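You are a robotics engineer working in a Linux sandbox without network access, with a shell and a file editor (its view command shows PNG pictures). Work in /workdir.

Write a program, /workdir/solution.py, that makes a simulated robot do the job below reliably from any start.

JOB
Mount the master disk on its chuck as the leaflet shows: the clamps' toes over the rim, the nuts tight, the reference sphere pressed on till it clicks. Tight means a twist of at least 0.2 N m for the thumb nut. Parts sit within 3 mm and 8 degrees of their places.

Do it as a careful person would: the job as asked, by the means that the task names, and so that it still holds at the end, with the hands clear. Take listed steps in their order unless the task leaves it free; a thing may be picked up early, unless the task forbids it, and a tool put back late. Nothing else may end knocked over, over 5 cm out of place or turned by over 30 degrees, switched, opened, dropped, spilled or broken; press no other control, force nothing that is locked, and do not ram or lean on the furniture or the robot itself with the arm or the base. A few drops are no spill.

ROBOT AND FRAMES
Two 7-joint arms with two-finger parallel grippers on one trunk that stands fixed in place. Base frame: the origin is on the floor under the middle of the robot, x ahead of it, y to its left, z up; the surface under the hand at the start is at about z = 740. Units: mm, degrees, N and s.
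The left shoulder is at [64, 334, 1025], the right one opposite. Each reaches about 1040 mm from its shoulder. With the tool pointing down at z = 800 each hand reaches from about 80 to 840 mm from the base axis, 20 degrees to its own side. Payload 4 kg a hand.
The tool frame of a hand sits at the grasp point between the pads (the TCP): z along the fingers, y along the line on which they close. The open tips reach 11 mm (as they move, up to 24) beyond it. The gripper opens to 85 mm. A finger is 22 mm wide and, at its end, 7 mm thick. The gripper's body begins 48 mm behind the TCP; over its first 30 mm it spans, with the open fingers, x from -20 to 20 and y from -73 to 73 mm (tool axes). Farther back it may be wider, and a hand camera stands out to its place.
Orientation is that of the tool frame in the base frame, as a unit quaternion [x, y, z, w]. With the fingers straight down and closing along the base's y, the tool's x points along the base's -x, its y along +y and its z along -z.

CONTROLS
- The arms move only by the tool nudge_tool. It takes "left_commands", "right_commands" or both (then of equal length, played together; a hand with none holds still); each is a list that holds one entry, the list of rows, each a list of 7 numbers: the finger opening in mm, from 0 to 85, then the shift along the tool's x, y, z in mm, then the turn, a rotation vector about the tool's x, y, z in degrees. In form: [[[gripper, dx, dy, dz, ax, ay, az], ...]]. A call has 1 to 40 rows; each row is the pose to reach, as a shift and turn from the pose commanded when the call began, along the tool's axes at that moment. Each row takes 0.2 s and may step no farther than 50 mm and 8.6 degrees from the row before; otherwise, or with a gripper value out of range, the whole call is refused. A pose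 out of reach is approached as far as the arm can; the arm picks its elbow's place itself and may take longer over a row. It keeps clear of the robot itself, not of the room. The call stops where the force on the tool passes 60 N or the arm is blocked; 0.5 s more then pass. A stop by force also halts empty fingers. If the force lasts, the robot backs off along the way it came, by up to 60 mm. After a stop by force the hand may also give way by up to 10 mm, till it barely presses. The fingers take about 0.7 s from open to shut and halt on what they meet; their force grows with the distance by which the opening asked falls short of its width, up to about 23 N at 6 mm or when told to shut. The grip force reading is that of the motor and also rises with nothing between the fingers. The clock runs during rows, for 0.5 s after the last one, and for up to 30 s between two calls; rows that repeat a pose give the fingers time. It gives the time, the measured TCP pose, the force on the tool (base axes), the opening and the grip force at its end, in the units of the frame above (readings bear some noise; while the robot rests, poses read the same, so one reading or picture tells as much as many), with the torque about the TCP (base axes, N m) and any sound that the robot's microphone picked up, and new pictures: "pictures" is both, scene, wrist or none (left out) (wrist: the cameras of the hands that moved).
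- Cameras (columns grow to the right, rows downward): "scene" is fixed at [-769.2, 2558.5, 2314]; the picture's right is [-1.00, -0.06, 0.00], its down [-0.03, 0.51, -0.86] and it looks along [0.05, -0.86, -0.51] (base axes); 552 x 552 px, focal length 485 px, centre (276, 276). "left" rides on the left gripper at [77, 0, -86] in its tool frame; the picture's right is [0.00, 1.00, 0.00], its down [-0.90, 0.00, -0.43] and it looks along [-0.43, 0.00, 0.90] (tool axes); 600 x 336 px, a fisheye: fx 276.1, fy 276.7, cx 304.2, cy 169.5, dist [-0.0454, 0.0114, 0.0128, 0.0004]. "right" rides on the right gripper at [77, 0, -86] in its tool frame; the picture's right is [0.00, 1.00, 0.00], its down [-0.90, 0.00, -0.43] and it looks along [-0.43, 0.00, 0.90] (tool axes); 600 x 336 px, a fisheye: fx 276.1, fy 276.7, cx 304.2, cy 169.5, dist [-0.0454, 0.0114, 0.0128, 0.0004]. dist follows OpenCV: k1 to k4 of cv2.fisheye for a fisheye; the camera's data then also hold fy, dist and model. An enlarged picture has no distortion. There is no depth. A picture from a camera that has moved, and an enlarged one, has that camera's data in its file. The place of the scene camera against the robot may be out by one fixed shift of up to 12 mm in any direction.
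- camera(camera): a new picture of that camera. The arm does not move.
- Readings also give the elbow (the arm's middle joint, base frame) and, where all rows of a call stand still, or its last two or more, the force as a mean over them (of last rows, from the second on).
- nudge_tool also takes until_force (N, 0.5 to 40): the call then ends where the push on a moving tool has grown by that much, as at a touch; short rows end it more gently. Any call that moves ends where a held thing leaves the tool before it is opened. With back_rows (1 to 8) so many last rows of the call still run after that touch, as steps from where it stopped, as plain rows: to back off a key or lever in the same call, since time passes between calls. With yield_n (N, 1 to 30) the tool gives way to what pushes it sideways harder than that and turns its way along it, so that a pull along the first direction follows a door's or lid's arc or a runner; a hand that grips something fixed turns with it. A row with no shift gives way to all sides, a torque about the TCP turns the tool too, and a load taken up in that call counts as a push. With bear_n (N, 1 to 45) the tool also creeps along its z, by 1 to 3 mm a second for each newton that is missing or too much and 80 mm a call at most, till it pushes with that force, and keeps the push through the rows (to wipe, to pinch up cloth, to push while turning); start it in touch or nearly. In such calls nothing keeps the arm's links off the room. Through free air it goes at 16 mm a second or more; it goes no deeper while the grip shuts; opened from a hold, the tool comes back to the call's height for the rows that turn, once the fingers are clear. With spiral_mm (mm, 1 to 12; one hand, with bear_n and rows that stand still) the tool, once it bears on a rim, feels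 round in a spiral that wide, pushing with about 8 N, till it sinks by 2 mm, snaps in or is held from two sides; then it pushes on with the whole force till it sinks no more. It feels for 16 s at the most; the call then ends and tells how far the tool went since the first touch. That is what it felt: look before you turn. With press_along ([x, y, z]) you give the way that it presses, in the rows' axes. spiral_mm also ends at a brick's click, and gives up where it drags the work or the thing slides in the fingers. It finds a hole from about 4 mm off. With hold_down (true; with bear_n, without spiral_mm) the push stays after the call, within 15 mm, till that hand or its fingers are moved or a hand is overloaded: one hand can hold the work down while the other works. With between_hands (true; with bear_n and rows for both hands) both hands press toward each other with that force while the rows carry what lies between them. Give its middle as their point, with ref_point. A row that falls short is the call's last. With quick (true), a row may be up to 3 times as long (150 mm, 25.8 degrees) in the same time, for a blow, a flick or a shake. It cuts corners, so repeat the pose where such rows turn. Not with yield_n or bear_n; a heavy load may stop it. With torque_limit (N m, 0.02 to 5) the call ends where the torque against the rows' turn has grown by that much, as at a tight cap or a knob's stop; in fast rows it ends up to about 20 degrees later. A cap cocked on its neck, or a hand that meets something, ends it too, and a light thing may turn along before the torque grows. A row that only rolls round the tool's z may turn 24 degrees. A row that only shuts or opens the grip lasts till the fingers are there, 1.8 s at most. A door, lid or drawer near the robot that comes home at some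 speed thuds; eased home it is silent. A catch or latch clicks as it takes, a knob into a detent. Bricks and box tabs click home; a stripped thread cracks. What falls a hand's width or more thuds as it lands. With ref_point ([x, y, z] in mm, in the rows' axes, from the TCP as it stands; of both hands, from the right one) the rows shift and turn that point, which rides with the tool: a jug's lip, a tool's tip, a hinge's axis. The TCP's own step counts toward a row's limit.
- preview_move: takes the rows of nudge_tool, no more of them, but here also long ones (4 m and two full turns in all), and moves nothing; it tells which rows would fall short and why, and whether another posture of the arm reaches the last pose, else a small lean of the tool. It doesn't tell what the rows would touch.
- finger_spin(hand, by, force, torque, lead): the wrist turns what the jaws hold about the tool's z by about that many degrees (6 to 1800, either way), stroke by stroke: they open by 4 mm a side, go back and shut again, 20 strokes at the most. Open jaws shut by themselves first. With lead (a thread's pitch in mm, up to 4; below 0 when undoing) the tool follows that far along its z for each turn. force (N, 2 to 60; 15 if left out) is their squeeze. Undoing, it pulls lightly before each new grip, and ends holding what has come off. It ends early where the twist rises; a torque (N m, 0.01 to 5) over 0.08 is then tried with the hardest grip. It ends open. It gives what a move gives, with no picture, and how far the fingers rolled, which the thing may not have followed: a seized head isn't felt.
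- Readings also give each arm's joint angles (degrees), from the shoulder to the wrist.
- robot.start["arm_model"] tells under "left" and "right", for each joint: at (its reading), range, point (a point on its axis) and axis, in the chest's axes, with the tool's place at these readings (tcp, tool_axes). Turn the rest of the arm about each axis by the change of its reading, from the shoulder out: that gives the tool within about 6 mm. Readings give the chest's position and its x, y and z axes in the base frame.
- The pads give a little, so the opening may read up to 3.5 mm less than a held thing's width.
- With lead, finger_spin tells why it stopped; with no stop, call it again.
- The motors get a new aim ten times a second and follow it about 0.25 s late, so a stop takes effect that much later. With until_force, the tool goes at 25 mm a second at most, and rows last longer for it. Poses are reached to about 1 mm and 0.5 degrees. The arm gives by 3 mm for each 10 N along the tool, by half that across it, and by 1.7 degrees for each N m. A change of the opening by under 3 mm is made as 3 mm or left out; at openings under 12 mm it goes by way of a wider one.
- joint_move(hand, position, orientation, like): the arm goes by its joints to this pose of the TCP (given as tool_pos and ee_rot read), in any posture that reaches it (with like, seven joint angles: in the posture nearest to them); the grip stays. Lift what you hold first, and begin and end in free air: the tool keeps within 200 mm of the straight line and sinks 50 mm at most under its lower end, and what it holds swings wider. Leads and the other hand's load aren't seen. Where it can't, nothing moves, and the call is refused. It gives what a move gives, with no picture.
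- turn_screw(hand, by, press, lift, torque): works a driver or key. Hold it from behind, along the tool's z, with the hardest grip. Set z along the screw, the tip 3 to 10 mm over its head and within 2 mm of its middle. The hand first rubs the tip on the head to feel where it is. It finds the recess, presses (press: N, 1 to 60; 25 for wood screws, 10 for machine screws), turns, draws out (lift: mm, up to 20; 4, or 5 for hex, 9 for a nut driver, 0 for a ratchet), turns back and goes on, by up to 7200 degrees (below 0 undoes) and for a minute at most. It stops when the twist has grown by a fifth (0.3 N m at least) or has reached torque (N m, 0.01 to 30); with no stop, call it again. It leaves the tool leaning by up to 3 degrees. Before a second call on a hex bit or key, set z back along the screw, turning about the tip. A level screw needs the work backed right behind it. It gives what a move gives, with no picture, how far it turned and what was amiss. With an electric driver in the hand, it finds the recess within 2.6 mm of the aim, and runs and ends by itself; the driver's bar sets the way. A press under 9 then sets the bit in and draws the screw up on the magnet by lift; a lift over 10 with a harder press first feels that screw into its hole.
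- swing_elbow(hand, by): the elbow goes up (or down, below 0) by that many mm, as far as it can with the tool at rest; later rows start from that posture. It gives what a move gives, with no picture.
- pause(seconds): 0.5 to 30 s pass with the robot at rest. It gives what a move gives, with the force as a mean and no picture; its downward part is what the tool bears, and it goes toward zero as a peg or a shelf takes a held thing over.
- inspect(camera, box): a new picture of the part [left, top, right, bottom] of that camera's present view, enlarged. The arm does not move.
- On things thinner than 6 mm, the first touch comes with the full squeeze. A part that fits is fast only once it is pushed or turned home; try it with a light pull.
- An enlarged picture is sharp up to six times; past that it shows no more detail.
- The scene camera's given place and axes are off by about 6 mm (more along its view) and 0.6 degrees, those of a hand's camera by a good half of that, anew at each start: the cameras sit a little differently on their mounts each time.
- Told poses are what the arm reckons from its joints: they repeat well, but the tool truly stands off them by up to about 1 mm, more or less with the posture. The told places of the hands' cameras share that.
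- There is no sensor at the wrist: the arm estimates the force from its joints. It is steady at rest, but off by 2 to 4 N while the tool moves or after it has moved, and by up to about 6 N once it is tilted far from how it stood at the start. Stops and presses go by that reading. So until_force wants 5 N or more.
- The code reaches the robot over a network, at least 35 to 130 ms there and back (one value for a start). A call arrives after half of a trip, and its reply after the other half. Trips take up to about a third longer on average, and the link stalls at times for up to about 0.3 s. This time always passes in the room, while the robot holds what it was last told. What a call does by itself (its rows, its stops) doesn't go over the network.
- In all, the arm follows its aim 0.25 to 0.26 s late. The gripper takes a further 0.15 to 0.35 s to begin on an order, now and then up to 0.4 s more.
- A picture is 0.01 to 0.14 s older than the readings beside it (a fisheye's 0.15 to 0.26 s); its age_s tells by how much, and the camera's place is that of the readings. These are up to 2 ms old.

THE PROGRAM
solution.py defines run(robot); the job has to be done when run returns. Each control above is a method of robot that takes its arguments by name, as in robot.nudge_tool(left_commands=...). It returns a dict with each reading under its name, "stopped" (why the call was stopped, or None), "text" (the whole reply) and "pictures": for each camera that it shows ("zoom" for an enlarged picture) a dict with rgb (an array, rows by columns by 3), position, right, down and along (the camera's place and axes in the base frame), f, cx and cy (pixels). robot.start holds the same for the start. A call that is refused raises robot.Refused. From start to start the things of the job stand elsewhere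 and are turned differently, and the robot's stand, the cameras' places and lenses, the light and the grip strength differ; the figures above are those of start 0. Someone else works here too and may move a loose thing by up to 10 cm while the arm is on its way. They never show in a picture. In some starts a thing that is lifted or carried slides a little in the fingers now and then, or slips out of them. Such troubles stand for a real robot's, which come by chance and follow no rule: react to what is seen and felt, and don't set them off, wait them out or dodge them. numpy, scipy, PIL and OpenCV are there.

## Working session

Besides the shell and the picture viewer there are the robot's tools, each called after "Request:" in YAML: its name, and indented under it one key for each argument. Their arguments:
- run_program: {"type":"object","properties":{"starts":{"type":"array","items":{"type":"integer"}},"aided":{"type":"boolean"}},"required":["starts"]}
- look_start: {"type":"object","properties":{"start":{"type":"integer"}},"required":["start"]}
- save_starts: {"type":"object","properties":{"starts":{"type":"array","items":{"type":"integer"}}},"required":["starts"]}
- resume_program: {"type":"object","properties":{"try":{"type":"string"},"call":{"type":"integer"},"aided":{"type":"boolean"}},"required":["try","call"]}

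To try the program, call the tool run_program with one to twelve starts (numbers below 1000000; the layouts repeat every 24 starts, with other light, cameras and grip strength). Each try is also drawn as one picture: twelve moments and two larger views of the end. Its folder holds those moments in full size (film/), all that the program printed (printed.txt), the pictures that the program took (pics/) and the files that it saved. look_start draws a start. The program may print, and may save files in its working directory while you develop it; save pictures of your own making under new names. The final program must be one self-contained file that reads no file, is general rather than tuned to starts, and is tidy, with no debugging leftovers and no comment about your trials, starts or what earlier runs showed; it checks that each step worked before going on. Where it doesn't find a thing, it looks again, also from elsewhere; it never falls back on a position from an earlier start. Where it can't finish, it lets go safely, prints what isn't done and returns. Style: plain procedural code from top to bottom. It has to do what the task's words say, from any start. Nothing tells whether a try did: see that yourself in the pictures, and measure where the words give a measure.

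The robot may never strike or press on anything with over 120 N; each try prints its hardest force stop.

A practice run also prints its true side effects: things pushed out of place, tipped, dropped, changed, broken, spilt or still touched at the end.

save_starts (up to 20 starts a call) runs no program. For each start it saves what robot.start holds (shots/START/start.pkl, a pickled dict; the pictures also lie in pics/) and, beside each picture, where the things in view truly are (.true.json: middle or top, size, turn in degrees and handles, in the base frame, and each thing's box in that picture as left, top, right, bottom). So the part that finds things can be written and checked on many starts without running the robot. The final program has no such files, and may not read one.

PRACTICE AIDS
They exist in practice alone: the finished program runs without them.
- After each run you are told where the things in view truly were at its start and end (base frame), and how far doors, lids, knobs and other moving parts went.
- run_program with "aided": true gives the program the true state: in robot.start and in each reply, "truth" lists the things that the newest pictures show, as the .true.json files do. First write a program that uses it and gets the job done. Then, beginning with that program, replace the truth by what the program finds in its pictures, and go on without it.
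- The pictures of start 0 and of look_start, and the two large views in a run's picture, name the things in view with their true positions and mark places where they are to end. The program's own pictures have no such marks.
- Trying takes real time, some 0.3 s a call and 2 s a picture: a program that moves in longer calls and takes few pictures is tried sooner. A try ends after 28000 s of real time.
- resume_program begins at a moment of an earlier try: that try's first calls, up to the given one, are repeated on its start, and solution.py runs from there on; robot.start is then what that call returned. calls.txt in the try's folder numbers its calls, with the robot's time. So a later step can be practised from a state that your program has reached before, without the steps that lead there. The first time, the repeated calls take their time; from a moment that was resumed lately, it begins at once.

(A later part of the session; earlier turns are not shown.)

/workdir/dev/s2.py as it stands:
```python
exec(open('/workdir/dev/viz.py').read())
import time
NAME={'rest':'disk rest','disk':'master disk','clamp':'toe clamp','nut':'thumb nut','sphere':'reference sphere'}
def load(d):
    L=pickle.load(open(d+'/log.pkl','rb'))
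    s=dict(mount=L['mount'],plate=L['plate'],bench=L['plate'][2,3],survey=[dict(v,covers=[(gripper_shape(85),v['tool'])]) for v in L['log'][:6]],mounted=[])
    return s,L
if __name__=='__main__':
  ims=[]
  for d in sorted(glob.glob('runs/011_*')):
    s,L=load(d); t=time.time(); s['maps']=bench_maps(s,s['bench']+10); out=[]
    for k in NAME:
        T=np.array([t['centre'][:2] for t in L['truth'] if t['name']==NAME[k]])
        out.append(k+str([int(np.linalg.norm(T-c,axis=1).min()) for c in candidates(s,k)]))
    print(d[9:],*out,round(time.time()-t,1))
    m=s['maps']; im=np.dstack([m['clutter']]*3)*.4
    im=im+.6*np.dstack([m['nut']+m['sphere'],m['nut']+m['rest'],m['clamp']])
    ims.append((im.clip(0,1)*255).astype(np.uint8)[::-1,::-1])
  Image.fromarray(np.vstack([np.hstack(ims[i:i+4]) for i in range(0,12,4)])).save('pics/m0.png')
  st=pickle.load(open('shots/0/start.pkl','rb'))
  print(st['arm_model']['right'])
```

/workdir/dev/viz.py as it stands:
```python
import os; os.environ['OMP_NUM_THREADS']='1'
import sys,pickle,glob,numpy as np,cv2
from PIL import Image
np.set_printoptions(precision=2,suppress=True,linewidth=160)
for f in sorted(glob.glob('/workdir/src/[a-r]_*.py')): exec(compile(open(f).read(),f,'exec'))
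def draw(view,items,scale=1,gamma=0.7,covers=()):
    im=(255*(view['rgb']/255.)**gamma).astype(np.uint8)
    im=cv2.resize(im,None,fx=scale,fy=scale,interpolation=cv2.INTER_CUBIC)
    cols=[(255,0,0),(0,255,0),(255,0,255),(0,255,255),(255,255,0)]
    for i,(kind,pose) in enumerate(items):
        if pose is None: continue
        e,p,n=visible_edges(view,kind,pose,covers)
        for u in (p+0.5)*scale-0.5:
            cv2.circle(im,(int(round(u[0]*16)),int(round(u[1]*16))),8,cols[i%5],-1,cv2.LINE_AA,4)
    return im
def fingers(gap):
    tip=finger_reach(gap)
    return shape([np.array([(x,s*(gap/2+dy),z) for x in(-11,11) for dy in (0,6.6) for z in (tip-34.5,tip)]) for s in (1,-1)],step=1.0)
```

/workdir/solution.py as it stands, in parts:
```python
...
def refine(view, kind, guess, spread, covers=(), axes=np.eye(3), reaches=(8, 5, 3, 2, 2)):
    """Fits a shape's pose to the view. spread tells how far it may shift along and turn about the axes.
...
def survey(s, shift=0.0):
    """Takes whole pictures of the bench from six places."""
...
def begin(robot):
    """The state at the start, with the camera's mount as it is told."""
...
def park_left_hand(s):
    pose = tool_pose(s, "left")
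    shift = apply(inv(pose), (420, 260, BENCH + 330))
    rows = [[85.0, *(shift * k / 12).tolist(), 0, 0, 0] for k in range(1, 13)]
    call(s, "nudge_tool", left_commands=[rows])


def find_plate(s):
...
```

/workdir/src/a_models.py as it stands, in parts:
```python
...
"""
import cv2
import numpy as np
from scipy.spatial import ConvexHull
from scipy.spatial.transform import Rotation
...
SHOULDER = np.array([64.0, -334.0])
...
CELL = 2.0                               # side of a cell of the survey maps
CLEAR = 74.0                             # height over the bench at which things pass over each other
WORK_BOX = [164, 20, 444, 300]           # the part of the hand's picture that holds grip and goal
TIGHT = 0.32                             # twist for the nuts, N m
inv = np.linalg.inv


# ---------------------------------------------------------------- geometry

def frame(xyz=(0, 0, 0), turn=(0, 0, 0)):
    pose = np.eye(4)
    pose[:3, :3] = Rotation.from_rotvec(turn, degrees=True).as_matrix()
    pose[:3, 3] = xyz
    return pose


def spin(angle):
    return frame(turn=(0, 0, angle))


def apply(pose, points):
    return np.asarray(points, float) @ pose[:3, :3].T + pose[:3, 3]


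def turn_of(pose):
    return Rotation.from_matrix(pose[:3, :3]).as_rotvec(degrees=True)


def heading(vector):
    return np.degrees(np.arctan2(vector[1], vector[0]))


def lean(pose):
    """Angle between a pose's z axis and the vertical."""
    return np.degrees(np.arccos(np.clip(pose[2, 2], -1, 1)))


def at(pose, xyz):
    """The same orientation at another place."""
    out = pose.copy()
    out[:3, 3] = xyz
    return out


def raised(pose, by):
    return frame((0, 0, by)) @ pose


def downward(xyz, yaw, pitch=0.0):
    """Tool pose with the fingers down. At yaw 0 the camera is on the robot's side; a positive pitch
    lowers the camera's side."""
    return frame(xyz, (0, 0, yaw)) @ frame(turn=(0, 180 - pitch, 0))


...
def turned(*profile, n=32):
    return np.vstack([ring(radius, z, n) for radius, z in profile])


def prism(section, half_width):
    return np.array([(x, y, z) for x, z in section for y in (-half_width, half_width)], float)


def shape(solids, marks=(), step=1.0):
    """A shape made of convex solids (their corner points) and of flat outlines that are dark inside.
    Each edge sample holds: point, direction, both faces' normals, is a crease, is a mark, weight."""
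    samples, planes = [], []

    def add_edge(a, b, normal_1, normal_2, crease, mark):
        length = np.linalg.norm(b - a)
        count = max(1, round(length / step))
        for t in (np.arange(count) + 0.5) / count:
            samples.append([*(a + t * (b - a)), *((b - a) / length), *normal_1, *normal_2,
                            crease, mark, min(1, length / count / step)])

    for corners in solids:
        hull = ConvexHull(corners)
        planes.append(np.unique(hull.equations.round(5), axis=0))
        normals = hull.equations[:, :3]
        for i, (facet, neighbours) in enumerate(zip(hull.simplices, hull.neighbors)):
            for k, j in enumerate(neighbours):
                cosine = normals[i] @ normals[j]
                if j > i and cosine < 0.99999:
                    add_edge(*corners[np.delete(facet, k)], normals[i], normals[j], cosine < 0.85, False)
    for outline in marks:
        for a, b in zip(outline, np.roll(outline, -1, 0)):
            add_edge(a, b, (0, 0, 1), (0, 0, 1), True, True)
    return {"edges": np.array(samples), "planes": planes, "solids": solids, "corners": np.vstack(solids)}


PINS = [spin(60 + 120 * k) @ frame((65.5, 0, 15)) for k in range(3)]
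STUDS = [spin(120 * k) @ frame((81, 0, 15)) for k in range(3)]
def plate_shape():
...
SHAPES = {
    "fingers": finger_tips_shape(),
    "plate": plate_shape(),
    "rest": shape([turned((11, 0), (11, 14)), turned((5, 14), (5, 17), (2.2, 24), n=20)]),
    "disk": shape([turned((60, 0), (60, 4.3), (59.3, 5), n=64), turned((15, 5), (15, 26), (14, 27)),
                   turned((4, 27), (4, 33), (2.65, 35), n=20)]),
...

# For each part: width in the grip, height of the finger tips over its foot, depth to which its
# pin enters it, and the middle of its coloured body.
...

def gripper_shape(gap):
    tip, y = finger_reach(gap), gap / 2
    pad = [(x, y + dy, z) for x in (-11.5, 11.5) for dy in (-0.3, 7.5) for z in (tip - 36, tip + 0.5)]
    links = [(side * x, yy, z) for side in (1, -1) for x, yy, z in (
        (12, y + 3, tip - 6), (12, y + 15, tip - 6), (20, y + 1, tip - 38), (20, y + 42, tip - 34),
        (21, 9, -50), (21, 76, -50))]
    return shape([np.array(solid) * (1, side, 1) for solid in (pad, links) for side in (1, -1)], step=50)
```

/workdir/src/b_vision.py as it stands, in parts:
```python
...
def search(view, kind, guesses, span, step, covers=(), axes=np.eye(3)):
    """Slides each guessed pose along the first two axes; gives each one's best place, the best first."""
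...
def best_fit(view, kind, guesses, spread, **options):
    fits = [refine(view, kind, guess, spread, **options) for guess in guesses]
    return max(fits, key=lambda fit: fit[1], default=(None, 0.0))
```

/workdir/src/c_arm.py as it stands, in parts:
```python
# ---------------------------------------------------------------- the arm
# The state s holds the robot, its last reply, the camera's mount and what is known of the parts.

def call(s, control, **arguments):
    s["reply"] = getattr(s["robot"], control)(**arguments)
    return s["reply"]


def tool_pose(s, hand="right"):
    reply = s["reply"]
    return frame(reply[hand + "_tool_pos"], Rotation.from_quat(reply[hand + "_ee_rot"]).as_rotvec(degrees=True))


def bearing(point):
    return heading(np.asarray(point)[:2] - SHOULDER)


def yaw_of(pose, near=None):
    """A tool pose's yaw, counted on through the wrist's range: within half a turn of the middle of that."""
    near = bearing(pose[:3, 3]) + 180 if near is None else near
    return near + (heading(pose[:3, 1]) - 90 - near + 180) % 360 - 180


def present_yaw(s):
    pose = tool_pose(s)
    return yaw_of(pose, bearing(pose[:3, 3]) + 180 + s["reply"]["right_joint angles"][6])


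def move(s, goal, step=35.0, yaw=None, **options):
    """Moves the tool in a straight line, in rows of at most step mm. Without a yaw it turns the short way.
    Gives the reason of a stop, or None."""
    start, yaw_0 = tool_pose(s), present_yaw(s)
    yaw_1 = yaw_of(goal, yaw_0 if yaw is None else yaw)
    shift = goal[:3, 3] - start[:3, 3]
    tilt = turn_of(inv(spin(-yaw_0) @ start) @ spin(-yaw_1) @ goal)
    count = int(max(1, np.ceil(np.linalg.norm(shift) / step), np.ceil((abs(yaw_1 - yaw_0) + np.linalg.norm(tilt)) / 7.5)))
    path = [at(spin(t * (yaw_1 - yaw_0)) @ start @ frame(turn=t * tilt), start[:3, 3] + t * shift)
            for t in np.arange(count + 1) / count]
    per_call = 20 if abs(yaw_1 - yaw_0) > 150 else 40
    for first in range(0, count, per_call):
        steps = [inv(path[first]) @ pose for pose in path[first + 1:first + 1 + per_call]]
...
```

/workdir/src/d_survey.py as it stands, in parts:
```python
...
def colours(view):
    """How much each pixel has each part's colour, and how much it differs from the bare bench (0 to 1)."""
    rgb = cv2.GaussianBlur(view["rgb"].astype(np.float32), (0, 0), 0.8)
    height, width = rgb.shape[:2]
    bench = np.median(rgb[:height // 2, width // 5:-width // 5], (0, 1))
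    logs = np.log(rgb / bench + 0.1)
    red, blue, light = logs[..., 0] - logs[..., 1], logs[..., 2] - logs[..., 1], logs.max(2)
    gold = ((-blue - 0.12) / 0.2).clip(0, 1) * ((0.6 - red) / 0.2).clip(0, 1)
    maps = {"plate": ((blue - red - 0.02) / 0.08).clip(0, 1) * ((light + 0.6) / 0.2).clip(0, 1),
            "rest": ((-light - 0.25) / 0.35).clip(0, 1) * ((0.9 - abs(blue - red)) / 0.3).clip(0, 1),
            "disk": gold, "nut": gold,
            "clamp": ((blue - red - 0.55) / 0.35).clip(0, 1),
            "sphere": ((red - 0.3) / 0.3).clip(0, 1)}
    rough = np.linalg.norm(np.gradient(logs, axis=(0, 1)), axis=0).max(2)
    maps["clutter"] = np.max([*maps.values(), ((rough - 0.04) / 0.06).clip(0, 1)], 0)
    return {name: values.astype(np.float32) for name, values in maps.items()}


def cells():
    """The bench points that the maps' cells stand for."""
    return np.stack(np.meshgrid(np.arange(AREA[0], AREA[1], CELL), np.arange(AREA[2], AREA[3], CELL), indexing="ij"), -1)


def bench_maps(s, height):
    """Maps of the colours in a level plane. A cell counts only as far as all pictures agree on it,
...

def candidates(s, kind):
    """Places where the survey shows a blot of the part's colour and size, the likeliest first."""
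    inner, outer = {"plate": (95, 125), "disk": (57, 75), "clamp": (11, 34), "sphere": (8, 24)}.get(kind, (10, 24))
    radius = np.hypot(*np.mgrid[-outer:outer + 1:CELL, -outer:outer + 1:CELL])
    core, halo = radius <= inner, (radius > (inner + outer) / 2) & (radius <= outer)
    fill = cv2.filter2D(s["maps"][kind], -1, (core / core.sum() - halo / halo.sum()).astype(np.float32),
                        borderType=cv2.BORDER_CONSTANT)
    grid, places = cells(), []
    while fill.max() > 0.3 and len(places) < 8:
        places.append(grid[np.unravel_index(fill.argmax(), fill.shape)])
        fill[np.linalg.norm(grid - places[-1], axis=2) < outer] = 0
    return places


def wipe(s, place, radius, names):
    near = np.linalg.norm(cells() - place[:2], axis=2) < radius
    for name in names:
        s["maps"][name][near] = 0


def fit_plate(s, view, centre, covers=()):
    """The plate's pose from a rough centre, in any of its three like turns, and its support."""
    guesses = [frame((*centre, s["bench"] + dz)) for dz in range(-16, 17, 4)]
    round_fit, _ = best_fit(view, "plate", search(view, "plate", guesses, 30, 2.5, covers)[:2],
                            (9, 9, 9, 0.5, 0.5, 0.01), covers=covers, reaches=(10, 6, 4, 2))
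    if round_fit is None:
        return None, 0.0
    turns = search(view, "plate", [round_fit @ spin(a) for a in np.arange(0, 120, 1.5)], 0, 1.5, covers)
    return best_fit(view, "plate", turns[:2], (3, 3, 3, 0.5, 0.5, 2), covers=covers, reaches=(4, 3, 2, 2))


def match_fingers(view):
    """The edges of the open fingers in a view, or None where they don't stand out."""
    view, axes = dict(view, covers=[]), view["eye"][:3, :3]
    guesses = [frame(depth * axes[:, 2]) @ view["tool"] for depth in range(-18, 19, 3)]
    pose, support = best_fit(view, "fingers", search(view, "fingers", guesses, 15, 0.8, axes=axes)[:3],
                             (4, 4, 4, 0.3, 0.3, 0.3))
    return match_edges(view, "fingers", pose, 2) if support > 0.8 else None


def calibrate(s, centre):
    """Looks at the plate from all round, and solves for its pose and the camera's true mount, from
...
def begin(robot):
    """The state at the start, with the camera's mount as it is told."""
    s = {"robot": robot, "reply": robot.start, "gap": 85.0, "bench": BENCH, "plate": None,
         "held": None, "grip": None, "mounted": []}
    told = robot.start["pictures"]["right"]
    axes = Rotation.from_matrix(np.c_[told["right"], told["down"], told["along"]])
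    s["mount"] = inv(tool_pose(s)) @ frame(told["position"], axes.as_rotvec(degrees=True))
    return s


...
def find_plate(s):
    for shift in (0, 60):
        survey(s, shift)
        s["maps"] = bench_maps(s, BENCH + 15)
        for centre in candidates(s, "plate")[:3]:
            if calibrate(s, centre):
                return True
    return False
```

View /workdir/pics/m0.png

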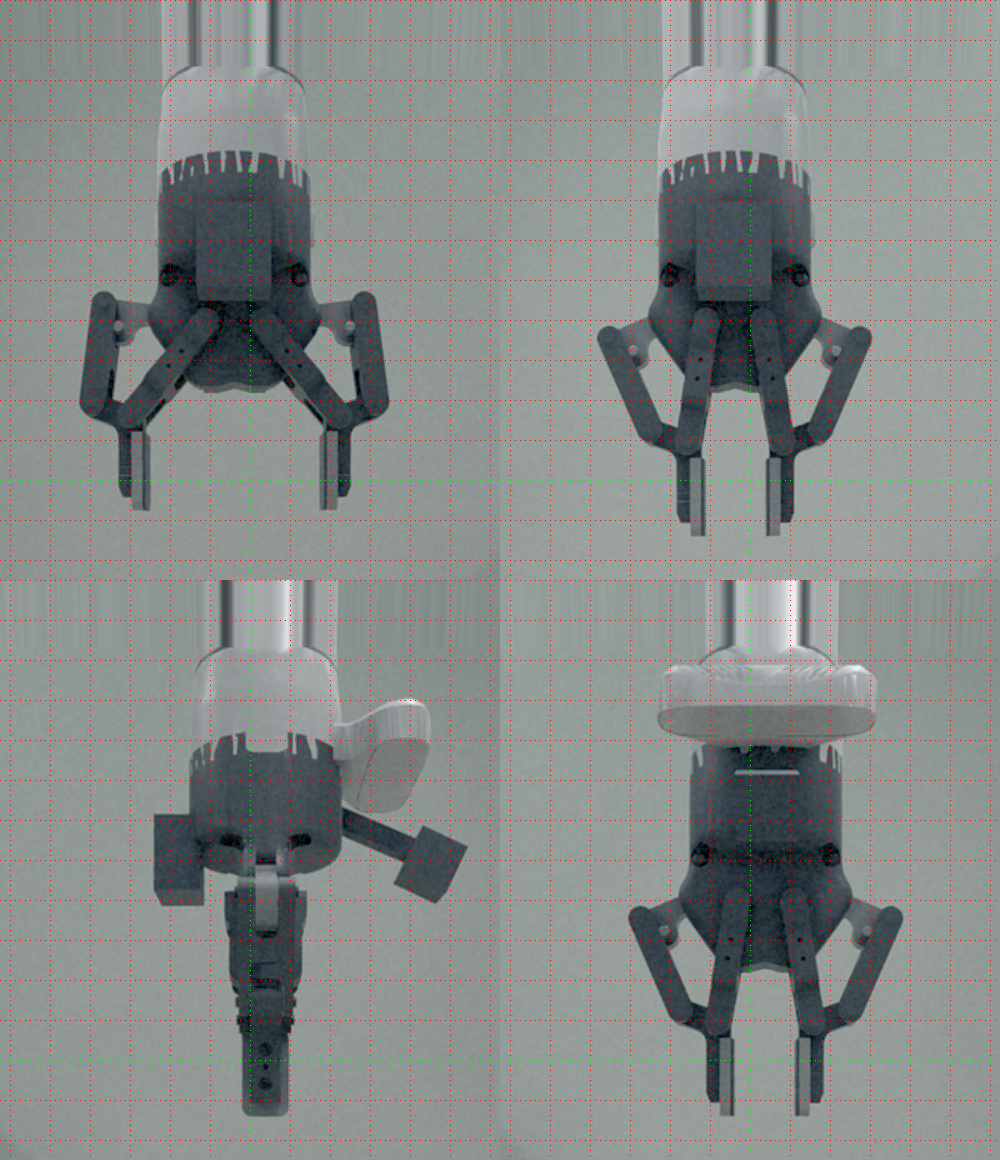

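```bash
cd /workdir; python3 - <<'E'
p='src/a_models.py'; t=open(p).read()
t=t.replace("import cv2\n","from functools import lru_cache\n\nimport cv2\n")
t=t.replace('''inv = np.linalg.inv

''','''inv = np.linalg.inv


class Setback(Exception):
    """A step didn't work."""

''')
t=t.replace('''def shape(solids''','''def block(xs, ys, zs):
    return np.array([(x, y, z) for x in xs for y in ys for z in zs], float)


def shape(solids''')
t=t.replace('''    "plate": plate_shape(),
''','''    "leaflet": shape([prism([(0, 0), (1, 0), (141, 265), (142, 265)], 210)], step=6),
    "plate": plate_shape(),
''')
a=t.index('# For each part: width')
t=t[:a]+'''# For each part: width in the grip, height of the finger tips over its foot, and how far over its seat
# its foot meets the pin, stud or cones.
PARTS = {
    "rest": {"width": 22, "tips": 3.0, "entry": 9},
    "disk": {"width": 30, "tips": 8.5, "entry": 10},
    "clamp": {"width": 20, "tips": 8.5, "entry": 35},
    "nut": {"width": 26, "tips": 4.0, "entry": 8},
    "sphere": {"width": 22, "tips": 3.0, "entry": 8},
}
# The sphere as it lies on the bench, with the ball toward x.
ON_SIDE = frame((-6.5, 0, 13.26), (0, 100, 0))


def finger_reach(gap):
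    """How far the finger tips stand out beyond the TCP."""
    return 24.3 - 13.3 * (gap / 85) ** 2


@lru_cache
def fingers_shape(gap):
    tip, y = finger_reach(gap), gap / 2
    pad = block((-11.5, 11.5), (y - 0.3, y + 7.3), (tip - 38, tip + 1))
    back = block((-10, 10), (y + 7, y + 13), (tip - 45, tip - 6))
    links = np.vstack([block((-14, 14), (y, y + 31), (tip - 41,)), block((-20, 20), (8, 71), (-75, -95))])
    return shape([solid * (1, side, 1) for solid in (pad, back, links) for side in (1, -1)], step=50)


HAND = shape([block((-20, 20), (-43, 43), (-100, -48)), turned((38, -98), (38, -300), n=12),
              block((-56, -20), (-18, 18), (-127, -82)), block((30, 82), (-48, 48), (-177, -128)),
              prism([(38, -125), (38, -112), (65, -88), (87, -78), (103, -110), (80, -125)], 17)], step=50)


'''
open(p,'w').write(t)

open('src/c_arm.py','w').write('''# ---------------------------------------------------------------- the arm
# The state s holds the robot, its last reply, the camera's mount and what is known of the parts.

def call(s, control, **arguments):
    s["reply"] = getattr(s["robot"], control)(**arguments)
    return s["reply"]


def tool_pose(s, hand="right"):
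    reply = s["reply"]
    return frame(reply[hand + "_tool_pos"], Rotation.from_quat(reply[hand + "_ee_rot"]).as_rotvec(degrees=True))


def opening(s):
    return s["reply"]["right_finger_gap"]


def bearing(point):
    return heading(np.asarray(point)[:2] - SHOULDER)


def yaw_of(pose, near=None):
    """A tool pose's yaw, counted on through the wrist's range: within half a turn of the middle of that."""
    near = bearing(pose[:3, 3]) + 175 if near is None else near
    return near + (heading(pose[:3, 1]) - 90 - near + 180) % 360 - 180


def present_yaw(s):
    pose = tool_pose(s)
    return yaw_of(pose, bearing(pose[:3, 3]) + 180 + s["reply"]["right_joint angles"][6])


def move(s, goal, step=35.0, yaw=None, **options):
    """Moves the tool in a straight line, in rows of at most step mm. Without a yaw it turns the short way.
    Gives the reason of a stop, or None."""
    start, yaw_0 = tool_pose(s), present_yaw(s)
    yaw_1 = yaw_of(goal, yaw_0 if yaw is None else yaw)
    shift = goal[:3, 3] - start[:3, 3]
    tilt = turn_of(inv(spin(-yaw_0) @ start) @ spin(-yaw_1) @ goal)
    count = int(np.ceil(max(1, np.linalg.norm(shift) / step, (abs(yaw_1 - yaw_0) + np.linalg.norm(tilt)) / 7.5)))
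    path = [at(spin(t * (yaw_1 - yaw_0)) @ start @ frame(turn=t * tilt), start[:3, 3] + t * shift)
            for t in np.arange(count + 1) / count]
    per_call = 20 if abs(yaw_1 - yaw_0) > 150 else 40
    for first in range(0, count, per_call):
        steps = [inv(path[first]) @ pose for pose in path[first + 1:first + 1 + per_call]]
        rows = [[s["gap"], *pose[:3, 3].tolist(), *turn_of(pose).tolist()] for pose in steps]
        stopped = call(s, "nudge_tool", right_commands=[rows], **options)["stopped"]
        if stopped:
            return stopped
    return None


def go(s, goal, **options):
    """A move through free air, which has to arrive."""
    stopped = move(s, goal, **options)
    off = inv(goal) @ tool_pose(s)
    if not stopped and (np.linalg.norm(off[:3, 3]) > 3 or np.linalg.norm(turn_of(off)) > 2):
        stopped = move(s, goal)
        off = inv(goal) @ tool_pose(s)
    if stopped or np.linalg.norm(off[:3, 3]) > 6 or np.linalg.norm(turn_of(off)) > 4:
        raise Setback(f"a move didn't arrive: {stopped or 'out of reach'}")


def settle(s, goal, within=0.4):
    """Goes to a pose, and corrects what friction in the joints leaves of the move."""
    go(s, goal, step=10)
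    for _ in range(3):
        if np.linalg.norm((goal - tool_pose(s))[:2, 3]) > within:
            go(s, goal)


def set_gap(s, gap):
    s["gap"] = float(gap)
    call(s, "nudge_tool", right_commands=[[[s["gap"], 0, 0, 0, 0, 0, 0]] * 3])


def lowest_point(s, pose):
    """Height of the lowest point of the fingers and what they hold, with the tool at this pose."""
    reach = finger_reach(opening(s))
    heights = apply(pose, [(-11, 0, reach), (11, 0, reach)])[:, 2]
    if s["held"]:
        heights = np.r_[heights, apply(pose @ s["grip"], SHAPES[s["held"]]["corners"])[:, 2]]
    return heights.min()


def above(s, pose):
    """The pose, lifted till the tool passes over everything on the bench."""
    return raised(pose, max(0, s["bench"] + CLEAR - lowest_point(s, pose)))


def rise(s):
    pose = tool_pose(s)
    if above(s, pose)[2, 3] > pose[2, 3] + 3:
        go(s, above(s, pose), step=12)


def travel(s, goal):
    """Goes to a pose over the things on the bench. Near the leaflet the hand only moves straight in
    and out, and the wrist turns at a distance from it."""
    rise(s)
    start, end, yaw = tool_pose(s), above(s, goal), yaw_of(goal)
    limit = np.inf if s["leaflet"] is None else s["leaflet"][0, 3] - 30
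    if np.linalg.norm((end - start)[:2, 3]) > 25 or abs(yaw - present_yaw(s)) > 10:
        if start[0, 3] > limit:
            go(s, at(start, (limit, *start[1:3, 3])))
        if end[0, 3] > limit:
            go(s, at(end, (limit, *end[1:3, 3])), yaw=yaw)
    go(s, end, yaw=yaw)
    if end[2, 3] > goal[2, 3]:
        go(s, goal, step=15)


def look(s, box=WORK_BOX):
    """A view from the resting hand: enlarged, or the whole picture without a box."""
    call(s, "pause", seconds=0.5)
    robot, tool = s["robot"], tool_pose(s)
    picture = robot.inspect(camera="right", box=box)["pictures"]["zoom"] if box else \\
        robot.camera(camera="right")["pictures"]["right"]
    return dict(picture, tool=tool, eye=tool @ s["mount"], covers=[(fingers_shape(round(opening(s))), tool)])


def viewpoint(s, point, distance, yaw, pitch=0.0):
    """Tool pose that has the point in the upper part of the picture, clear of the fingers."""
    pose = downward((0, 0, 0), yaw, pitch)
    eye = pose @ s["mount"] @ frame(turn=(13, 0, 0))
    return at(pose, point - distance * eye[:3, 2] - eye[:3, 3])


''')

p='src/d_survey.py'; t=open(p).read()
t=t.replace('''    gold = ((-blue - 0.12) / 0.2).clip(0, 1) * ((0.6 - red) / 0.2).clip(0, 1)
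''','''    glare = ((rgb[..., :2].min(2) - 235) / 10).clip(0, 1)
    gold = np.maximum(((-blue - 0.12) / 0.2).clip(0, 1) * ((0.6 - red) / 0.2).clip(0, 1), glare)
''')
a=t.index('def candidates'); b=t.index('def fit_plate')
t=t[:a]+'''def candidates(s, kind):
    """Places where the survey shows a free-standing blot of the part's colour and size, the likeliest first."""
    def mean_over(values, inner, outer):
        radius = np.hypot(*np.mgrid[-outer:outer + 1:CELL, -outer:outer + 1:CELL])
        kernel = ((radius >= inner) & (radius <= outer)).astype(np.float32)
        return cv2.filter2D(values, -1, kernel / kernel.sum(), borderType=cv2.BORDER_CONSTANT)

    core, halo = {"plate": (96, 110), "disk": (58, 66), "clamp": (10, 26), "nut": (10, 20)}.get(kind, (8, 18))
    around = s["maps"]["clutter" if kind == "rest" else kind]
    fill = mean_over(s["maps"][kind], 0, core) - mean_over(around, halo, halo + 10)
    grid, places = cells(), []
    while fill.max() > 0.25 and len(places) < 6:
        places.append(grid[np.unravel_index(fill.argmax(), fill.shape)])
        fill[np.linalg.norm(grid - places[-1], axis=2) < halo + 6] = 0
    return places


def wipe(s, where):
    for values in s["maps"].values():
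        values[where] = 0


def map_loose_things(s):
    """Makes the maps of what lies on the bench, without the plate and the leaflet."""
    s["maps"] = bench_maps(s, s["bench"] + 10)
    wipe(s, np.linalg.norm(cells() - s["plate"][:2, 3], axis=2) < 108)
    if s["leaflet"] is not None:
        x, y = np.moveaxis((cells() - s["leaflet"][:2, 3]) @ s["leaflet"][:2, :2], -1, 0)
        wipe(s, (x > -8) & (abs(y) < 215))


def find_leaflet(s):
    """The pose of the leaflet, which leans back behind the plate, or None."""
    x, y = s["plate"][:2, 3]
    guesses = [frame((x + dx, y + dy, s["bench"])) for dx in (140, 220) for dy in range(-240, 241, 80)]
    fits = []
    for view in s["survey"][2:4]:
        view["eye"] = view["tool"] @ s["mount"]
        fits.append(best_fit(view, "leaflet", search(view, "leaflet", guesses, 42, 3)[:4], (8, 8, 0.1, 0.1, 0.3, 3)))
    pose, support = max(fits, key=lambda fit: fit[1])
    return pose if support > 0.55 else None


'''+t[b:]
t=t.replace('''"plate": None,
         "held"''','''"plate": None, "leaflet": None,
         "held"''')
t=t.replace('''            if calibrate(s, centre):
                return True
    return False''','''            if calibrate(s, centre):
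                s["leaflet"] = find_leaflet(s)
                map_loose_things(s)
                return
    raise Setback("the chuck plate isn't to be seen")''')
open(p,'w').write(t)
E
sed -i 's/gripper_shape/fingers_shape/g' dev/*.py
cat > dev/s4.py <<'E'
exec(open('/workdir/dev/s2.py').read().split("if __name__")[0])
for d in sorted(glob.glob(sys.argv[1])):
    s,L=load(d); t=time.time(); s['leaflet']=find_leaflet(s); map_loose_things(s); out=[]
    T=[t for t in L['truth'] if t['name']=='leaflet'][0]
    for k in NAME:
        P=np.array([t['centre'][:2] for t in L['truth'] if t['name']==NAME[k]])
        out.append(k+str([int(np.linalg.norm(P-c,axis=1).min()) for c in candidates(s,k)]))
    print(d[9:],None if s['leaflet'] is None else (s['leaflet'][:2,3]-T['centre'][:2]).round(),*out,round(time.time()-t,1))
E
python3 dev/s4.py 'runs/011_*'
```

```text
start0 [-93.  -1.] rest[3, 4, 3] disk[7] clamp[6, 6, 6] nut[1, 1, 1, 434, 456, 409] sphere[10] 2.4
start10 [-88.   6.] rest[2, 1, 2, 365, 241, 252] disk[5] clamp[7, 5, 3] nut[1, 1, 1, 243, 226, 236] sphere[11] 2.5
start11 [-93.   1.] rest[5, 3, 4] disk[0] clamp[3, 6, 6] nut[2, 0, 1, 214, 204, 181] sphere[11] 2.0
start12 [-94.  -0.] rest[2, 1, 1, 163] disk[1] clamp[8, 5, 6] nut[1, 1, 1, 375, 335, 382] sphere[9] 2.0
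start2 [-93.  -1.] rest[3, 4, 2] disk[7] clamp[7, 6, 11] nut[1, 2, 2, 453, 462, 431] sphere[10] 2.3
start3 [-92.   0.] rest[0, 2, 1, 168, 277, 341] disk[2] clamp[11, 9, 7] nut[1, 1, 1, 322, 311, 314] sphere[10] 2.3
start4 [-93.  -1.] rest[3, 4, 3, 94] disk[3] clamp[6, 6, 3] nut[1, 1, 1, 495, 513, 472] sphere[11] 2.0
start5 [-94.   1.] rest[2, 2, 5, 96] disk[2] clamp[10, 8, 4] nut[1, 1, 1, 323, 321, 335] sphere[8] 2.1
start6 [-92.  -0.] rest[2, 2, 5, 119] disk[1] clamp[5, 4, 6] nut[0, 1, 1, 375, 410, 405] sphere[10] 1.8
start7 [-94.  -0.] rest[1, 4, 2, 80] disk[5] clamp[6, 6, 5] nut[1, 1, 1, 403, 415, 347] sphere[10] 1.8
start8 [-93.   1.] rest[2, 3, 2] disk[0] clamp[7, 6, 4] nut[1, 1, 2, 335, 336, 316] sphere[9] 2.2
start9 [-92.  -2.] rest[3, 1, 3, 129, 153, 121] disk[4] clamp[11, 5, 6] nut[3, 1, 0, 373, 400, 347] sphere[9] 1.9
```

```bash
cd /workdir; cat > src/e_pick.py <<'E'
# ---------------------------------------------------------------- picking up

def mounted_shapes(s):
    return [(SHAPES[kind], s["plate"] @ seat) for kind, seat in s["mounted"]]


def obstacles(s, own=None):
    """Points on everything that the hand must not touch. own is the outline of what it is to take."""
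    spots = cells()[s["maps"]["clutter"] > 0.5]
    if own is not None:
        spots = spots[KDTree(own[:, :2]).query(spots)[0] > 9]
    points = [np.c_[spots, np.full(len(spots), s["bench"] + height)] for height in (8, 27)]
    points += [apply(pose, thing["edges"][::3, :3]) for thing, pose in [(SHAPES["plate"], s["plate"]), *mounted_shapes(s)]]
    if s["leaflet"] is not None:
        points.append(apply(s["leaflet"], [(0.53 * z, y, z) for z in range(0, 266, 5) for y in range(-210, 211, 6)]))
    return np.vstack(points)


def clearance(tool, gap, points):
    """How far the hand at this pose stays from the points."""
    local = apply(inv(tool), points)
    local = local[np.linalg.norm(local[:, :2], axis=1) < 125]
    return min((local @ planes[:, :3].T + planes[:, 3]).max(1).min(initial=50)
               for planes in fingers_shape(gap)["planes"] + HAND["planes"])


def rating(tool, gap, points):
    """Rates a tool pose by its clearance, and a little by how comfortable it is for the wrist."""
    turn = yaw_of(tool) - bearing(tool[:3, 3])
    return min(clearance(tool, gap, points), 12) - 3 * (not 15 < turn < 335) - 0.004 * abs(turn - 50)


def grasp(kind, place, yaw, pitch=0.0, lift=0.0):
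    """Tool pose that takes the part at this place."""
    tool, part = downward((0, 0, 0), yaw, pitch), PARTS[kind]
    tips = np.array([0, 0, part["tips"] + lift + 11 * abs(np.sin(np.radians(pitch)))])
    return place @ at(tool, tips - finger_reach(part["width"]) * tool[:3, 2])


def open_gap(kind):
    return PARTS[kind]["width"] + 10


def plan_grasp(s, kind, place, lie, seat=None):
    """The best of the ways to take a part, and its clearance. A leaning hand is the last resort."""
    points = obstacles(s, apply(place @ lie, SHAPES[kind]["edges"][:, :3]))
    is_round = kind != "clamp" and lean(lie) < 1
    options = []
    for yaw in range(0, 360, 10 if is_round else 180):
        for pitch, lift, cost in ((0, 0, 0), (0, 6, 5), (25, 0, 9), (-25, 0, 9)):
            if lift and kind != "clamp":
                continue
            tool = grasp(kind, place, yaw, pitch, lift)
            score = rating(tool, open_gap(kind), points) - cost
            if seat is not None and not is_round and not pitch:
                score += (rating(s["plate"] @ seat @ inv(place) @ tool, open_gap(kind), leaflet_points(s)) - 12) / 2
            options.append((score, tool))
    tool = max(options, key=lambda option: option[0])[1]
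    return tool, clearance(tool, open_gap(kind), points)


def fit_loose(s, view, kind, spot, known=None):
    """Finds a part on the bench near a spot. Gives its place (a pose on the bench), the way it lies
    in that (a pose in the place) and the fit's support."""
    lies = [np.eye(4), ON_SIDE] if kind == "sphere" else [np.eye(4)]
    covers = [(SHAPES["plate"], s["plate"]), *mounted_shapes(s)]
    best = (None, None, 0.0)
    for lie in lies:
        is_round = kind != "clamp" and lean(lie) < 1
        heights = (0, 4, 8) if kind == "disk" else (0,)
        guesses = [frame((*spot[:2], s["bench"] + height), (0, 0, yaw)) @ lie
                   for height in heights for yaw in range(0, 360, 360 if is_round else 10)]
        spread = (4, 4, 4, 6, 6, 0.01) if kind == "disk" else (4, 4, 0.4, 0.3, 0.3, 0.01 if is_round else 8)
        pose, support = best_fit(view, kind, search(view, kind, guesses, 20, 1.25, covers)[:3], spread, covers=covers,
                                 reaches=(20, 14, 8, 5, 3, 2, 2) if kind == "disk" else (6, 4, 3, 2, 2))
        if support > best[2]:
            best = (pose @ inv(lie), lie, support)
    return best


def hover_and_fit(s, kind, spot):
    """Looks down on a spot of the bench from where the hand has room."""
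    points = leaflet_points(s)
    poses = [above(s, downward((spot[0] - back, spot[1], 0), bearing(spot) + turn))
             for back in (0, 30, 60) for turn in (50, 20, 90, 310, 270)]
    travel(s, next((pose for pose in poses if clearance(pose, 50, points) > 15), poses[-5]))
    return fit_loose(s, look(s), kind, spot)


def find_part(s, kind, seat):
    """Finds a loose part that can be taken, looking afresh where it isn't at the expected place."""
    refuted = []
    for attempt in range(6):
        crowded = []
        for spot in candidates(s, kind):
            if any(np.linalg.norm(spot - other) < 15 for other in refuted):
                continue
            place, lie, support = hover_and_fit(s, kind, spot)
            if support < 0.55:
                refuted.append(spot)
                break
            room = plan_grasp(s, kind, place, lie, seat)[1]
            if room > 1:
                return place, lie
            crowded.append((room, place, lie))
        if crowded:
            return max(crowded, key=lambda entry: entry[0])[1:]
        if attempt == 3:
            refuted = []
        survey(s, (40, -40, 0)[attempt % 3])
        map_loose_things(s)
    raise Setback(f"no {kind} is to be seen")


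def take(s, kind, tool, pose):
    """Goes down on a part that is at this pose, grips it, and lifts it."""
    set_gap(s, open_gap(kind))
    travel(s, above(s, tool))
    go(s, raised(tool, 34), step=15)
    stopped = move(s, tool, step=4, until_force=10)
    if stopped and (tool_pose(s) - tool)[2, 3] > 2.5:
        raise Setback(f"the fingers met something above the {kind}")
    set_gap(s, 0)
    if not -4.5 < opening(s) - PARTS[kind]["width"] < 1.5:
        set_gap(s, open_gap(kind))
        raise Setback(f"the fingers didn't close on the {kind}")
    s["held"], s["grip"] = kind, inv(tool_pose(s)) @ pose
    s["grip"][1, 3] = 0
    wipe(s, KDTree(apply(pose, SHAPES[kind]["edges"][:, :3])[:, :2]).query(cells(), distance_upper_bound=15)[0] < 12)
    rise(s)


def pick(s, kind, seat=None):
    """Finds a part and takes it, after a last look from right above it. Gives the way it lies."""
    set_gap(s, 50)
    place, lie = find_part(s, kind, seat)
    tool, _ = plan_grasp(s, kind, place, lie, seat)
    travel(s, above(s, tool))
    seen, seen_lie, support = fit_loose(s, look(s), kind, place[:3, 3])
    if support < 0.55 or lean(seen_lie) != lean(lie):
        raise Setback(f"the {kind} isn't where it was")
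    if kind != "clamp" and lean(lie) < 1:
        seen = seen @ spin(heading(place[:3, 0]) - heading(seen[:3, 0]))
    take(s, kind, seen @ inv(place) @ tool, seen @ lie)
    return lie


E
python3 - <<'E'
p='/workdir/src/e_pick.py'; t=open(p).read()
t=t.replace('''    if s["leaflet"] is not None:
        points.append(apply(s["leaflet"], [(0.53 * z, y, z) for z in range(0, 266, 5) for y in range(-210, 211, 6)]))
    return np.vstack(points)
''','''    return np.vstack([*points, leaflet_points(s)])
''').replace('''def obstacles''','''def leaflet_points(s):
    if s["leaflet"] is None:
        return np.zeros((0, 3))
    return apply(s["leaflet"], [(0.53 * z, y, z) for z in range(0, 266, 5) for y in range(-210, 211, 6)])


def obstacles''').replace(", spot, known=None)",", spot)")
open(p,'w').write(t)
p='/workdir/src/a_models.py'; t=open(p).read()
t=t.replace("import ConvexHull","import ConvexHull, KDTree"); open(p,'w').write(t)
E
cat > src/f_mount.py <<'E'
# ---------------------------------------------------------------- mounting

def measure_grip(s, view):
    """Measures how the part sits in the fingers, also where it has slid in them."""
    kind, tool = s["held"], view["tool"]
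    axes = tool[:3, [0, 2, 1]] * (1, 1, -1)
    twist = 1.5 if kind == "clamp" else 0.01
    pose, support = refine(view, kind, tool @ s["grip"], (1.5, 0.6, 0.4, 0.7, twist, 1.0), axes=axes)
    if support < 0.7:
        middle = frame((0, 0, 15))
        guesses = [tool @ middle @ frame(turn=(0, tilt, 0)) @ inv(middle) @ s["grip"] for tilt in range(-24, 25, 6)]
        slid, slid_support = best_fit(view, kind, search(view, kind, guesses, 12, 0.8, axes=axes)[:3],
                                      (3, 3, 0.4, 0.7, twist, 5), axes=axes)
        if slid_support > support + 0.08:
            pose, support = slid, slid_support
    if support < 0.45:
        raise Setback(f"the {kind} isn't to be seen in the fingers")
    s["grip"] = inv(tool) @ pose


def measure_plate(s, view):
    """The plate's pose as the arm reckons it from where it is."""
    covers = mounted_shapes(s) + ([(SHAPES[s["held"]], view["tool"] @ s["grip"])] if s["held"] else [])
    pose, support = refine(view, "plate", s["plate"], (1.5, 1.5, 0.4, 0.15, 0.15, 0.2), covers)
    if support < 0.5:
        raise Setback("the plate isn't where it was")
    return pose


def holding_pose(s, seat):
    """Tool pose that has the held part on a seat. A round part may be turned as suits the wrist."""
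    tool = seat @ inv(s["grip"])
    if s["held"] != "clamp":
        tool = seat @ spin(bearing(seat[:3, 3]) + 50 - yaw_of(tool)) @ inv(s["grip"])
    return tool


def bring_over(s, seat):
    """Brings the held part just over its pin. Gives the tool's pose for the part fully home."""
    entry = PARTS[s["held"]]["entry"]
    goal = holding_pose(s, s["plate"] @ seat)
    travel(s, raised(goal, entry + 22))
    view = look(s)
    measure_grip(s, view)
    goal = holding_pose(s, measure_plate(s, view) @ seat)
    settle(s, raised(goal, entry + 3))
    return goal


def let_go(s):
    kind, s["held"] = s["held"], None
    set_gap(s, open_gap(kind))
    rise(s)


def seat_part(s, seat):
    """Lowers the held part on to its seat and lets go of it."""
    for attempt in range(4):
        goal = bring_over(s, seat)
        move(s, raised(goal, -4), step=2, until_force=10)
        if attempt and (tool_pose(s) - goal)[2, 3] > 2:
            call(s, "nudge_tool", right_commands=[[[s["gap"], 0, 0, 0, 0, 0, 0]] * 2], bear_n=10, spiral_mm=3)
            move(s, at(tool_pose(s), (*tool_pose(s)[:2, 3], goal[2, 3] - 4)), step=2, until_force=10)
        if (tool_pose(s) - goal)[2, 3] < 2:
            return let_go(s)
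    raise Setback(f"the {s['held']} doesn't go home")


def is_seated(s, kind, seat):
    """Looks whether a part sits on its seat."""
    view = look(s)
    target = measure_plate(s, view) @ seat
    covers = [(SHAPES["plate"], s["plate"]), *mounted_shapes(s)]
    pose, support = refine(view, kind, target, (1, 1, 1.5, 1, 1, 3 if kind == "clamp" else 0.01), covers)
    off = inv(target) @ pose
    return support > 0.5 and np.linalg.norm(off[:3, 3]) < 1.8 and np.linalg.norm(turn_of(off)) < 5


E
cat > src/t_dev.py <<'E'
import pickle,time,sys
LOG=[]; CK={}
def P(*a): print(*[np.round(x,2).tolist() if isinstance(x,(np.ndarray,np.floating,float)) else x for x in a])
def dev(robot):
    class R:
        start=robot.start
        def __getattr__(self,n):
            def f(**k):
                o=getattr(robot,n)(**k); CK['n']=CK.get('n',0)+1
                if o.get('truth'): CK['truth']=o['truth']
                extra={a:b for a,b in o.items() if not a.startswith(('left_','right_','chest')) and a not in('clock','stopped','text','pictures','truth') and b}
                if o.get('stopped') or extra or n=='finger_spin' or 'spiral_mm' in k:
                    P('  #',CK['n'],n,o.get('stopped'),extra,'pos',o.get('right_tool_pos'),'F',o.get('right_force'),'gap',o.get('right_finger_gap'))
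                return o
            return f
    G=globals()
    def wrap(name,after):
        f0=G[name]
        def f(*a,**k):
            try: r=f0(*a,**k)
            except Setback as e: P('  !',name,e); raise
            after(r,*a,**k); return r
        G[name]=f
    def lk(v,s,box=WORK_BOX):
        v['id']=len(LOG); v['fits']=[]
        LOG.append({k:v[k] for k in v if k!='covers'}|dict(gap=opening(s),call=CK['n'],truth=CK.get('truth'),held=s['held'],grip=s['grip'],mounted=list(s['mounted']),plate=s['plate']))
    wrap('look',lk)
    def rf(r,view,kind,guess,*a,**k):
        if 'fits' in view: view['fits'].append((kind,r[0],r[1],guess))
    wrap('refine',rf)
    def sup(v,kind): return max([f[2] for f in v['fits'] if f[0]==kind],default=0.)
    wrap('fit_loose',lambda r,s,v,kind,spot: P(' v',v['id'],'loose',kind,None if r[0] is None else r[0][:3,3],None if r[0] is None else turn_of(r[0]).round(),r[2]))
    wrap('measure_grip',lambda r,s,v: P(' v',v['id'],'grip',s['grip'][:3,3],'was',LOG[v['id']]['grip'][:3,3],'tilt',s['grip'][:2,2]*57.3,sup(v,s['held']),'gap',opening(s)))
    wrap('measure_plate',lambda r,s,v: P(' v',v['id'],'plate',(r-s['plate'])[:3,3],sup(v,'plate')))
    wrap('bring_over',lambda r,s,seat: P(' goal',r[:3,3],'off',(tool_pose(s)-r)[:3,3],'call',CK['n']))
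    def st(r,s,kind,seat):
        v=LOG[-1]; f=v['fits'][-1]; o=inv(f[3])@f[1]; P(' seated',kind,r,o[:3,3],turn_of(o),f[2],'call',CK['n'],'t',s['reply']['clock'])
    wrap('is_seated',st)
    wrap('survey',lambda r,s,shift=0: P(' survey',shift))
    return R()
def dump(s):
    for v in LOG:
        for k in [k for k in v if isinstance(k,tuple)]: del v[k]
        v['rgb']=cv2.imencode('.jpg',v['rgb'],[cv2.IMWRITE_JPEG_QUALITY,97,cv2.IMWRITE_JPEG_SAMPLING_FACTOR,cv2.IMWRITE_JPEG_SAMPLING_FACTOR_444])[1]
    pickle.dump(dict(log=LOG,**{k:s.get(k) for k in('mount','plate','leaflet','bench')}),open('log.pkl','wb'))
E
cat > src/t_run1.py <<'E'
def run(robot):
    s=begin(dev(robot))
    try:
        park_left_hand(s); find_plate(s)
        for kind,seat in [('rest',p) for p in PINS]+[('disk',frame((0,0,29)))]+[('clamp',p) for p in STUDS]:
            P(kind); pick(s,kind,seat); seat_part(s,seat); is_seated(s,kind,seat); s['mounted'].append((kind,seat))
        seat=STUDS[1]@frame((0,0,27)); pick(s,'nut',seat); goal=bring_over(s,seat)
        move(s,raised(goal,0),step=1,until_force=6); P('nut down',(tool_pose(s)-goal)[:3,3],CK['n'])
        look(s)
        for i in range(3):
            o=call(s,'finger_spin',hand='right',by=1800,lead=1,torque=0.3,force=15)
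            P(o['text'][-400:]); P((tool_pose(s)-goal)[:3,3],o['right_joint angles'],o['clock']); look(s)
        let_go(s); is_seated(s,'nut',seat)
    except Setback as e: P('SETBACK',e)
    finally: dump(s)
E
cat src/[a-r]_*.py src/t_dev.py src/t_run1.py > solution.py; python3 -c "import ast;ast.parse(open('solution.py').read())"
```

```text
(no output)
```

Request:
run_program:
  starts: [1]
  aided: true

```text
start 1: the program ran to its end; ended at 208 s after 139 calls; force stops 0; side effects: none; picture: runs/014_start1/film.png
truly, at the start (base frame, mm): chuck plate middle [598.0, -443.0, 765.0], turned -87.0 degrees; disk rest middle [485.0, -199.0, 752.0], turned -75.0 degrees; disk rest middle [417.0, -294.0, 752.0], turned 115.0 degrees; disk rest middle [405.0, -217.0, 752.0], turned -95.0 degrees; master disk middle [584.0, -227.0, 765.0], turned 85.0 degrees; toe clamp middle [455.0, -629.0, 753.0], turned -32.0 degrees; toe clamp middle [390.0, -389.0, 753.0], turned -106.0 degrees; toe clamp middle [600.0, -587.0, 753.0], turned -127.0 degrees; thumb nut middle [356.0, -559.0, 747.0], turned 107.0 degrees; thumb nut middle [660.0, -668.0, 747.0], turned -15.0 degrees; thumb nut middle [737.0, -653.0, 747.0], turned 74.0 degrees; reference sphere middle [433.0, -463.0, 750.0], turned -63.0 degrees; gold flat middle [548.0, -15.0, 768.0], turned -90.0 degrees; slotted holder middle [500.0, -100.0, 757.0], turned -90.0 degrees; blue lens middle [586.0, -15.0, 768.0], turned -90.0 degrees; slotted holder middle [570.0, -100.0, 757.0], turned -90.0 degrees
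truly, at the end (base frame, mm): chuck plate middle [598.0, -443.0, 765.0], turned -87.0 degrees; disk rest middle [532.0, -448.0, 768.0], turned -109.0 degrees; disk rest middle [634.0, -498.0, 768.0], turned 90.0 degrees; disk rest middle [627.0, -385.0, 768.0], turned -121.0 degrees; master disk middle [599.0, -443.0, 787.0], turned -6.0 degrees; toe clamp middle [455.0, -629.0, 753.0], turned -32.0 degrees; toe clamp middle [390.0, -389.0, 753.0], turned -106.0 degrees; toe clamp middle [600.0, -587.0, 753.0], turned -127.0 degrees; thumb nut middle [356.0, -559.0, 747.0], turned 107.0 degrees; thumb nut middle [660.0, -668.0, 747.0], turned -15.0 degrees; thumb nut middle [737.0, -653.0, 747.0], turned 74.0 degrees; reference sphere middle [433.0, -463.0, 750.0], turned -63.0 degrees; disk pad middle [584.0, -227.0, 744.0], turned 85.0 degrees; leaflet middle [869.0, -450.0, 873.0], turned -90.0 degrees; slotted holder middle [570.0, -100.0, 757.0], turned -90.0 degrees; slotted holder middle [640.0, -100.0, 757.0], turned -90.0 degrees
nts allow a turn about the tool's z of": [160.0, -280.0]} pos [583.7, -227.4, 835.3] F [-0.1, -0.7, -0.1] gap 39.5
  # 122 nudge_tool None {"right joints allow a turn about the tool's z of": [160.0, -280.0]} pos [583.8, -226.7, 812.3] F [0.6, -1.4, 0.6] gap 39.5
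  # 123 nudge_tool None {"right joints allow a turn about the tool's z of": [160.0, -280.0]} pos [584.1, -226.6, 778.1] F [0.3, -0.9, 0.3] gap 39.5
  # 124 nudge_tool None {"right joints allow a turn about the tool's z of": [160.0, -280.0]} pos [583.9, -226.6, 778.1] F [-0.2, -1.2, 0.1] gap 29.9
  # 125 nudge_tool None {"right joints allow a turn about the tool's z of": [160.0, -280.0]} pos [584.2, -227.1, 846.1] F [0.0, -1.2, -2.6] gap 29.9
  # 126 nudge_tool None {"right joints allow a turn about the tool's z of": [80.0, -340.0]} pos [599.1, -443.9, 844.0] F [-0.1, -0.3, -1.6] gap 29.9
  # 127 nudge_tool None {"right joints allow a turn about the tool's z of": [80.0, -340.0]} pos [597.8, -443.5, 832.0] F [0.4, -0.7, -1.6] gap 29.9
 v 24 grip [0.35, -0.09, 30.93] was [0.16, 0.0, 31.17] tilt [0.12, 0.47] 0.77 gap 29.9
 v 24 plate [0.1, 0.3, -0.32] 0.82
  # 130 nudge_tool None {"right joints allow a turn about the tool's z of": [80.0, -350.0]} pos [598.1, -444.5, 812.8] F [0.3, 0.2, -2.2] gap 29.9
  # 131 nudge_tool None {"right joints allow a turn about the tool's z of": [80.0, -350.0]} pos [598.6, -442.9, 813.0] F [0.0, -0.6, -1.8] gap 29.9
  # 132 nudge_tool None {"right joints allow a turn about the tool's z of": [90.0, -350.0]} pos [598.0, -444.2, 812.6] F [0.7, -0.8, -1.9] gap 29.9
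  # 133 nudge_tool None {"right joints allow a turn about the tool's z of": [90.0, -350.0]} pos [598.4, -442.8, 813.0] F [0.7, -0.8, -1.4] gap 29.9
 goal [598.26, -443.53, 799.93] off [0.14, 0.73, 13.07] call 133
  # 134 nudge_tool None {"right joints allow a turn about the tool's z of": [90.0, -350.0]} pos [599.1, -443.8, 800.2] F [0.0, 0.8, 5.0] gap 29.9
  # 135 nudge_tool None {"right joints allow a turn about the tool's z of": [80.0, -350.0]} pos [599.2, -443.7, 800.2] F [0.3, -0.1, 0.2] gap 40.0
  # 136 nudge_tool None {"right joints allow a turn about the tool's z of": [80.0, -340.0]} pos [598.0, -443.5, 831.5] F [0.0, -0.5, -0.9] gap 40.0
  # 137 nudge_tool None {"right joints allow a turn about the tool's z of": [80.0, -340.0]} pos [598.9, -444.1, 835.6] F [0.5, -0.6, -0.6] gap 40.0
  ! measure_plate the plate isn't where it was
  ! is_seated the plate isn't where it was
SETBACK the plate isn't where it was
```

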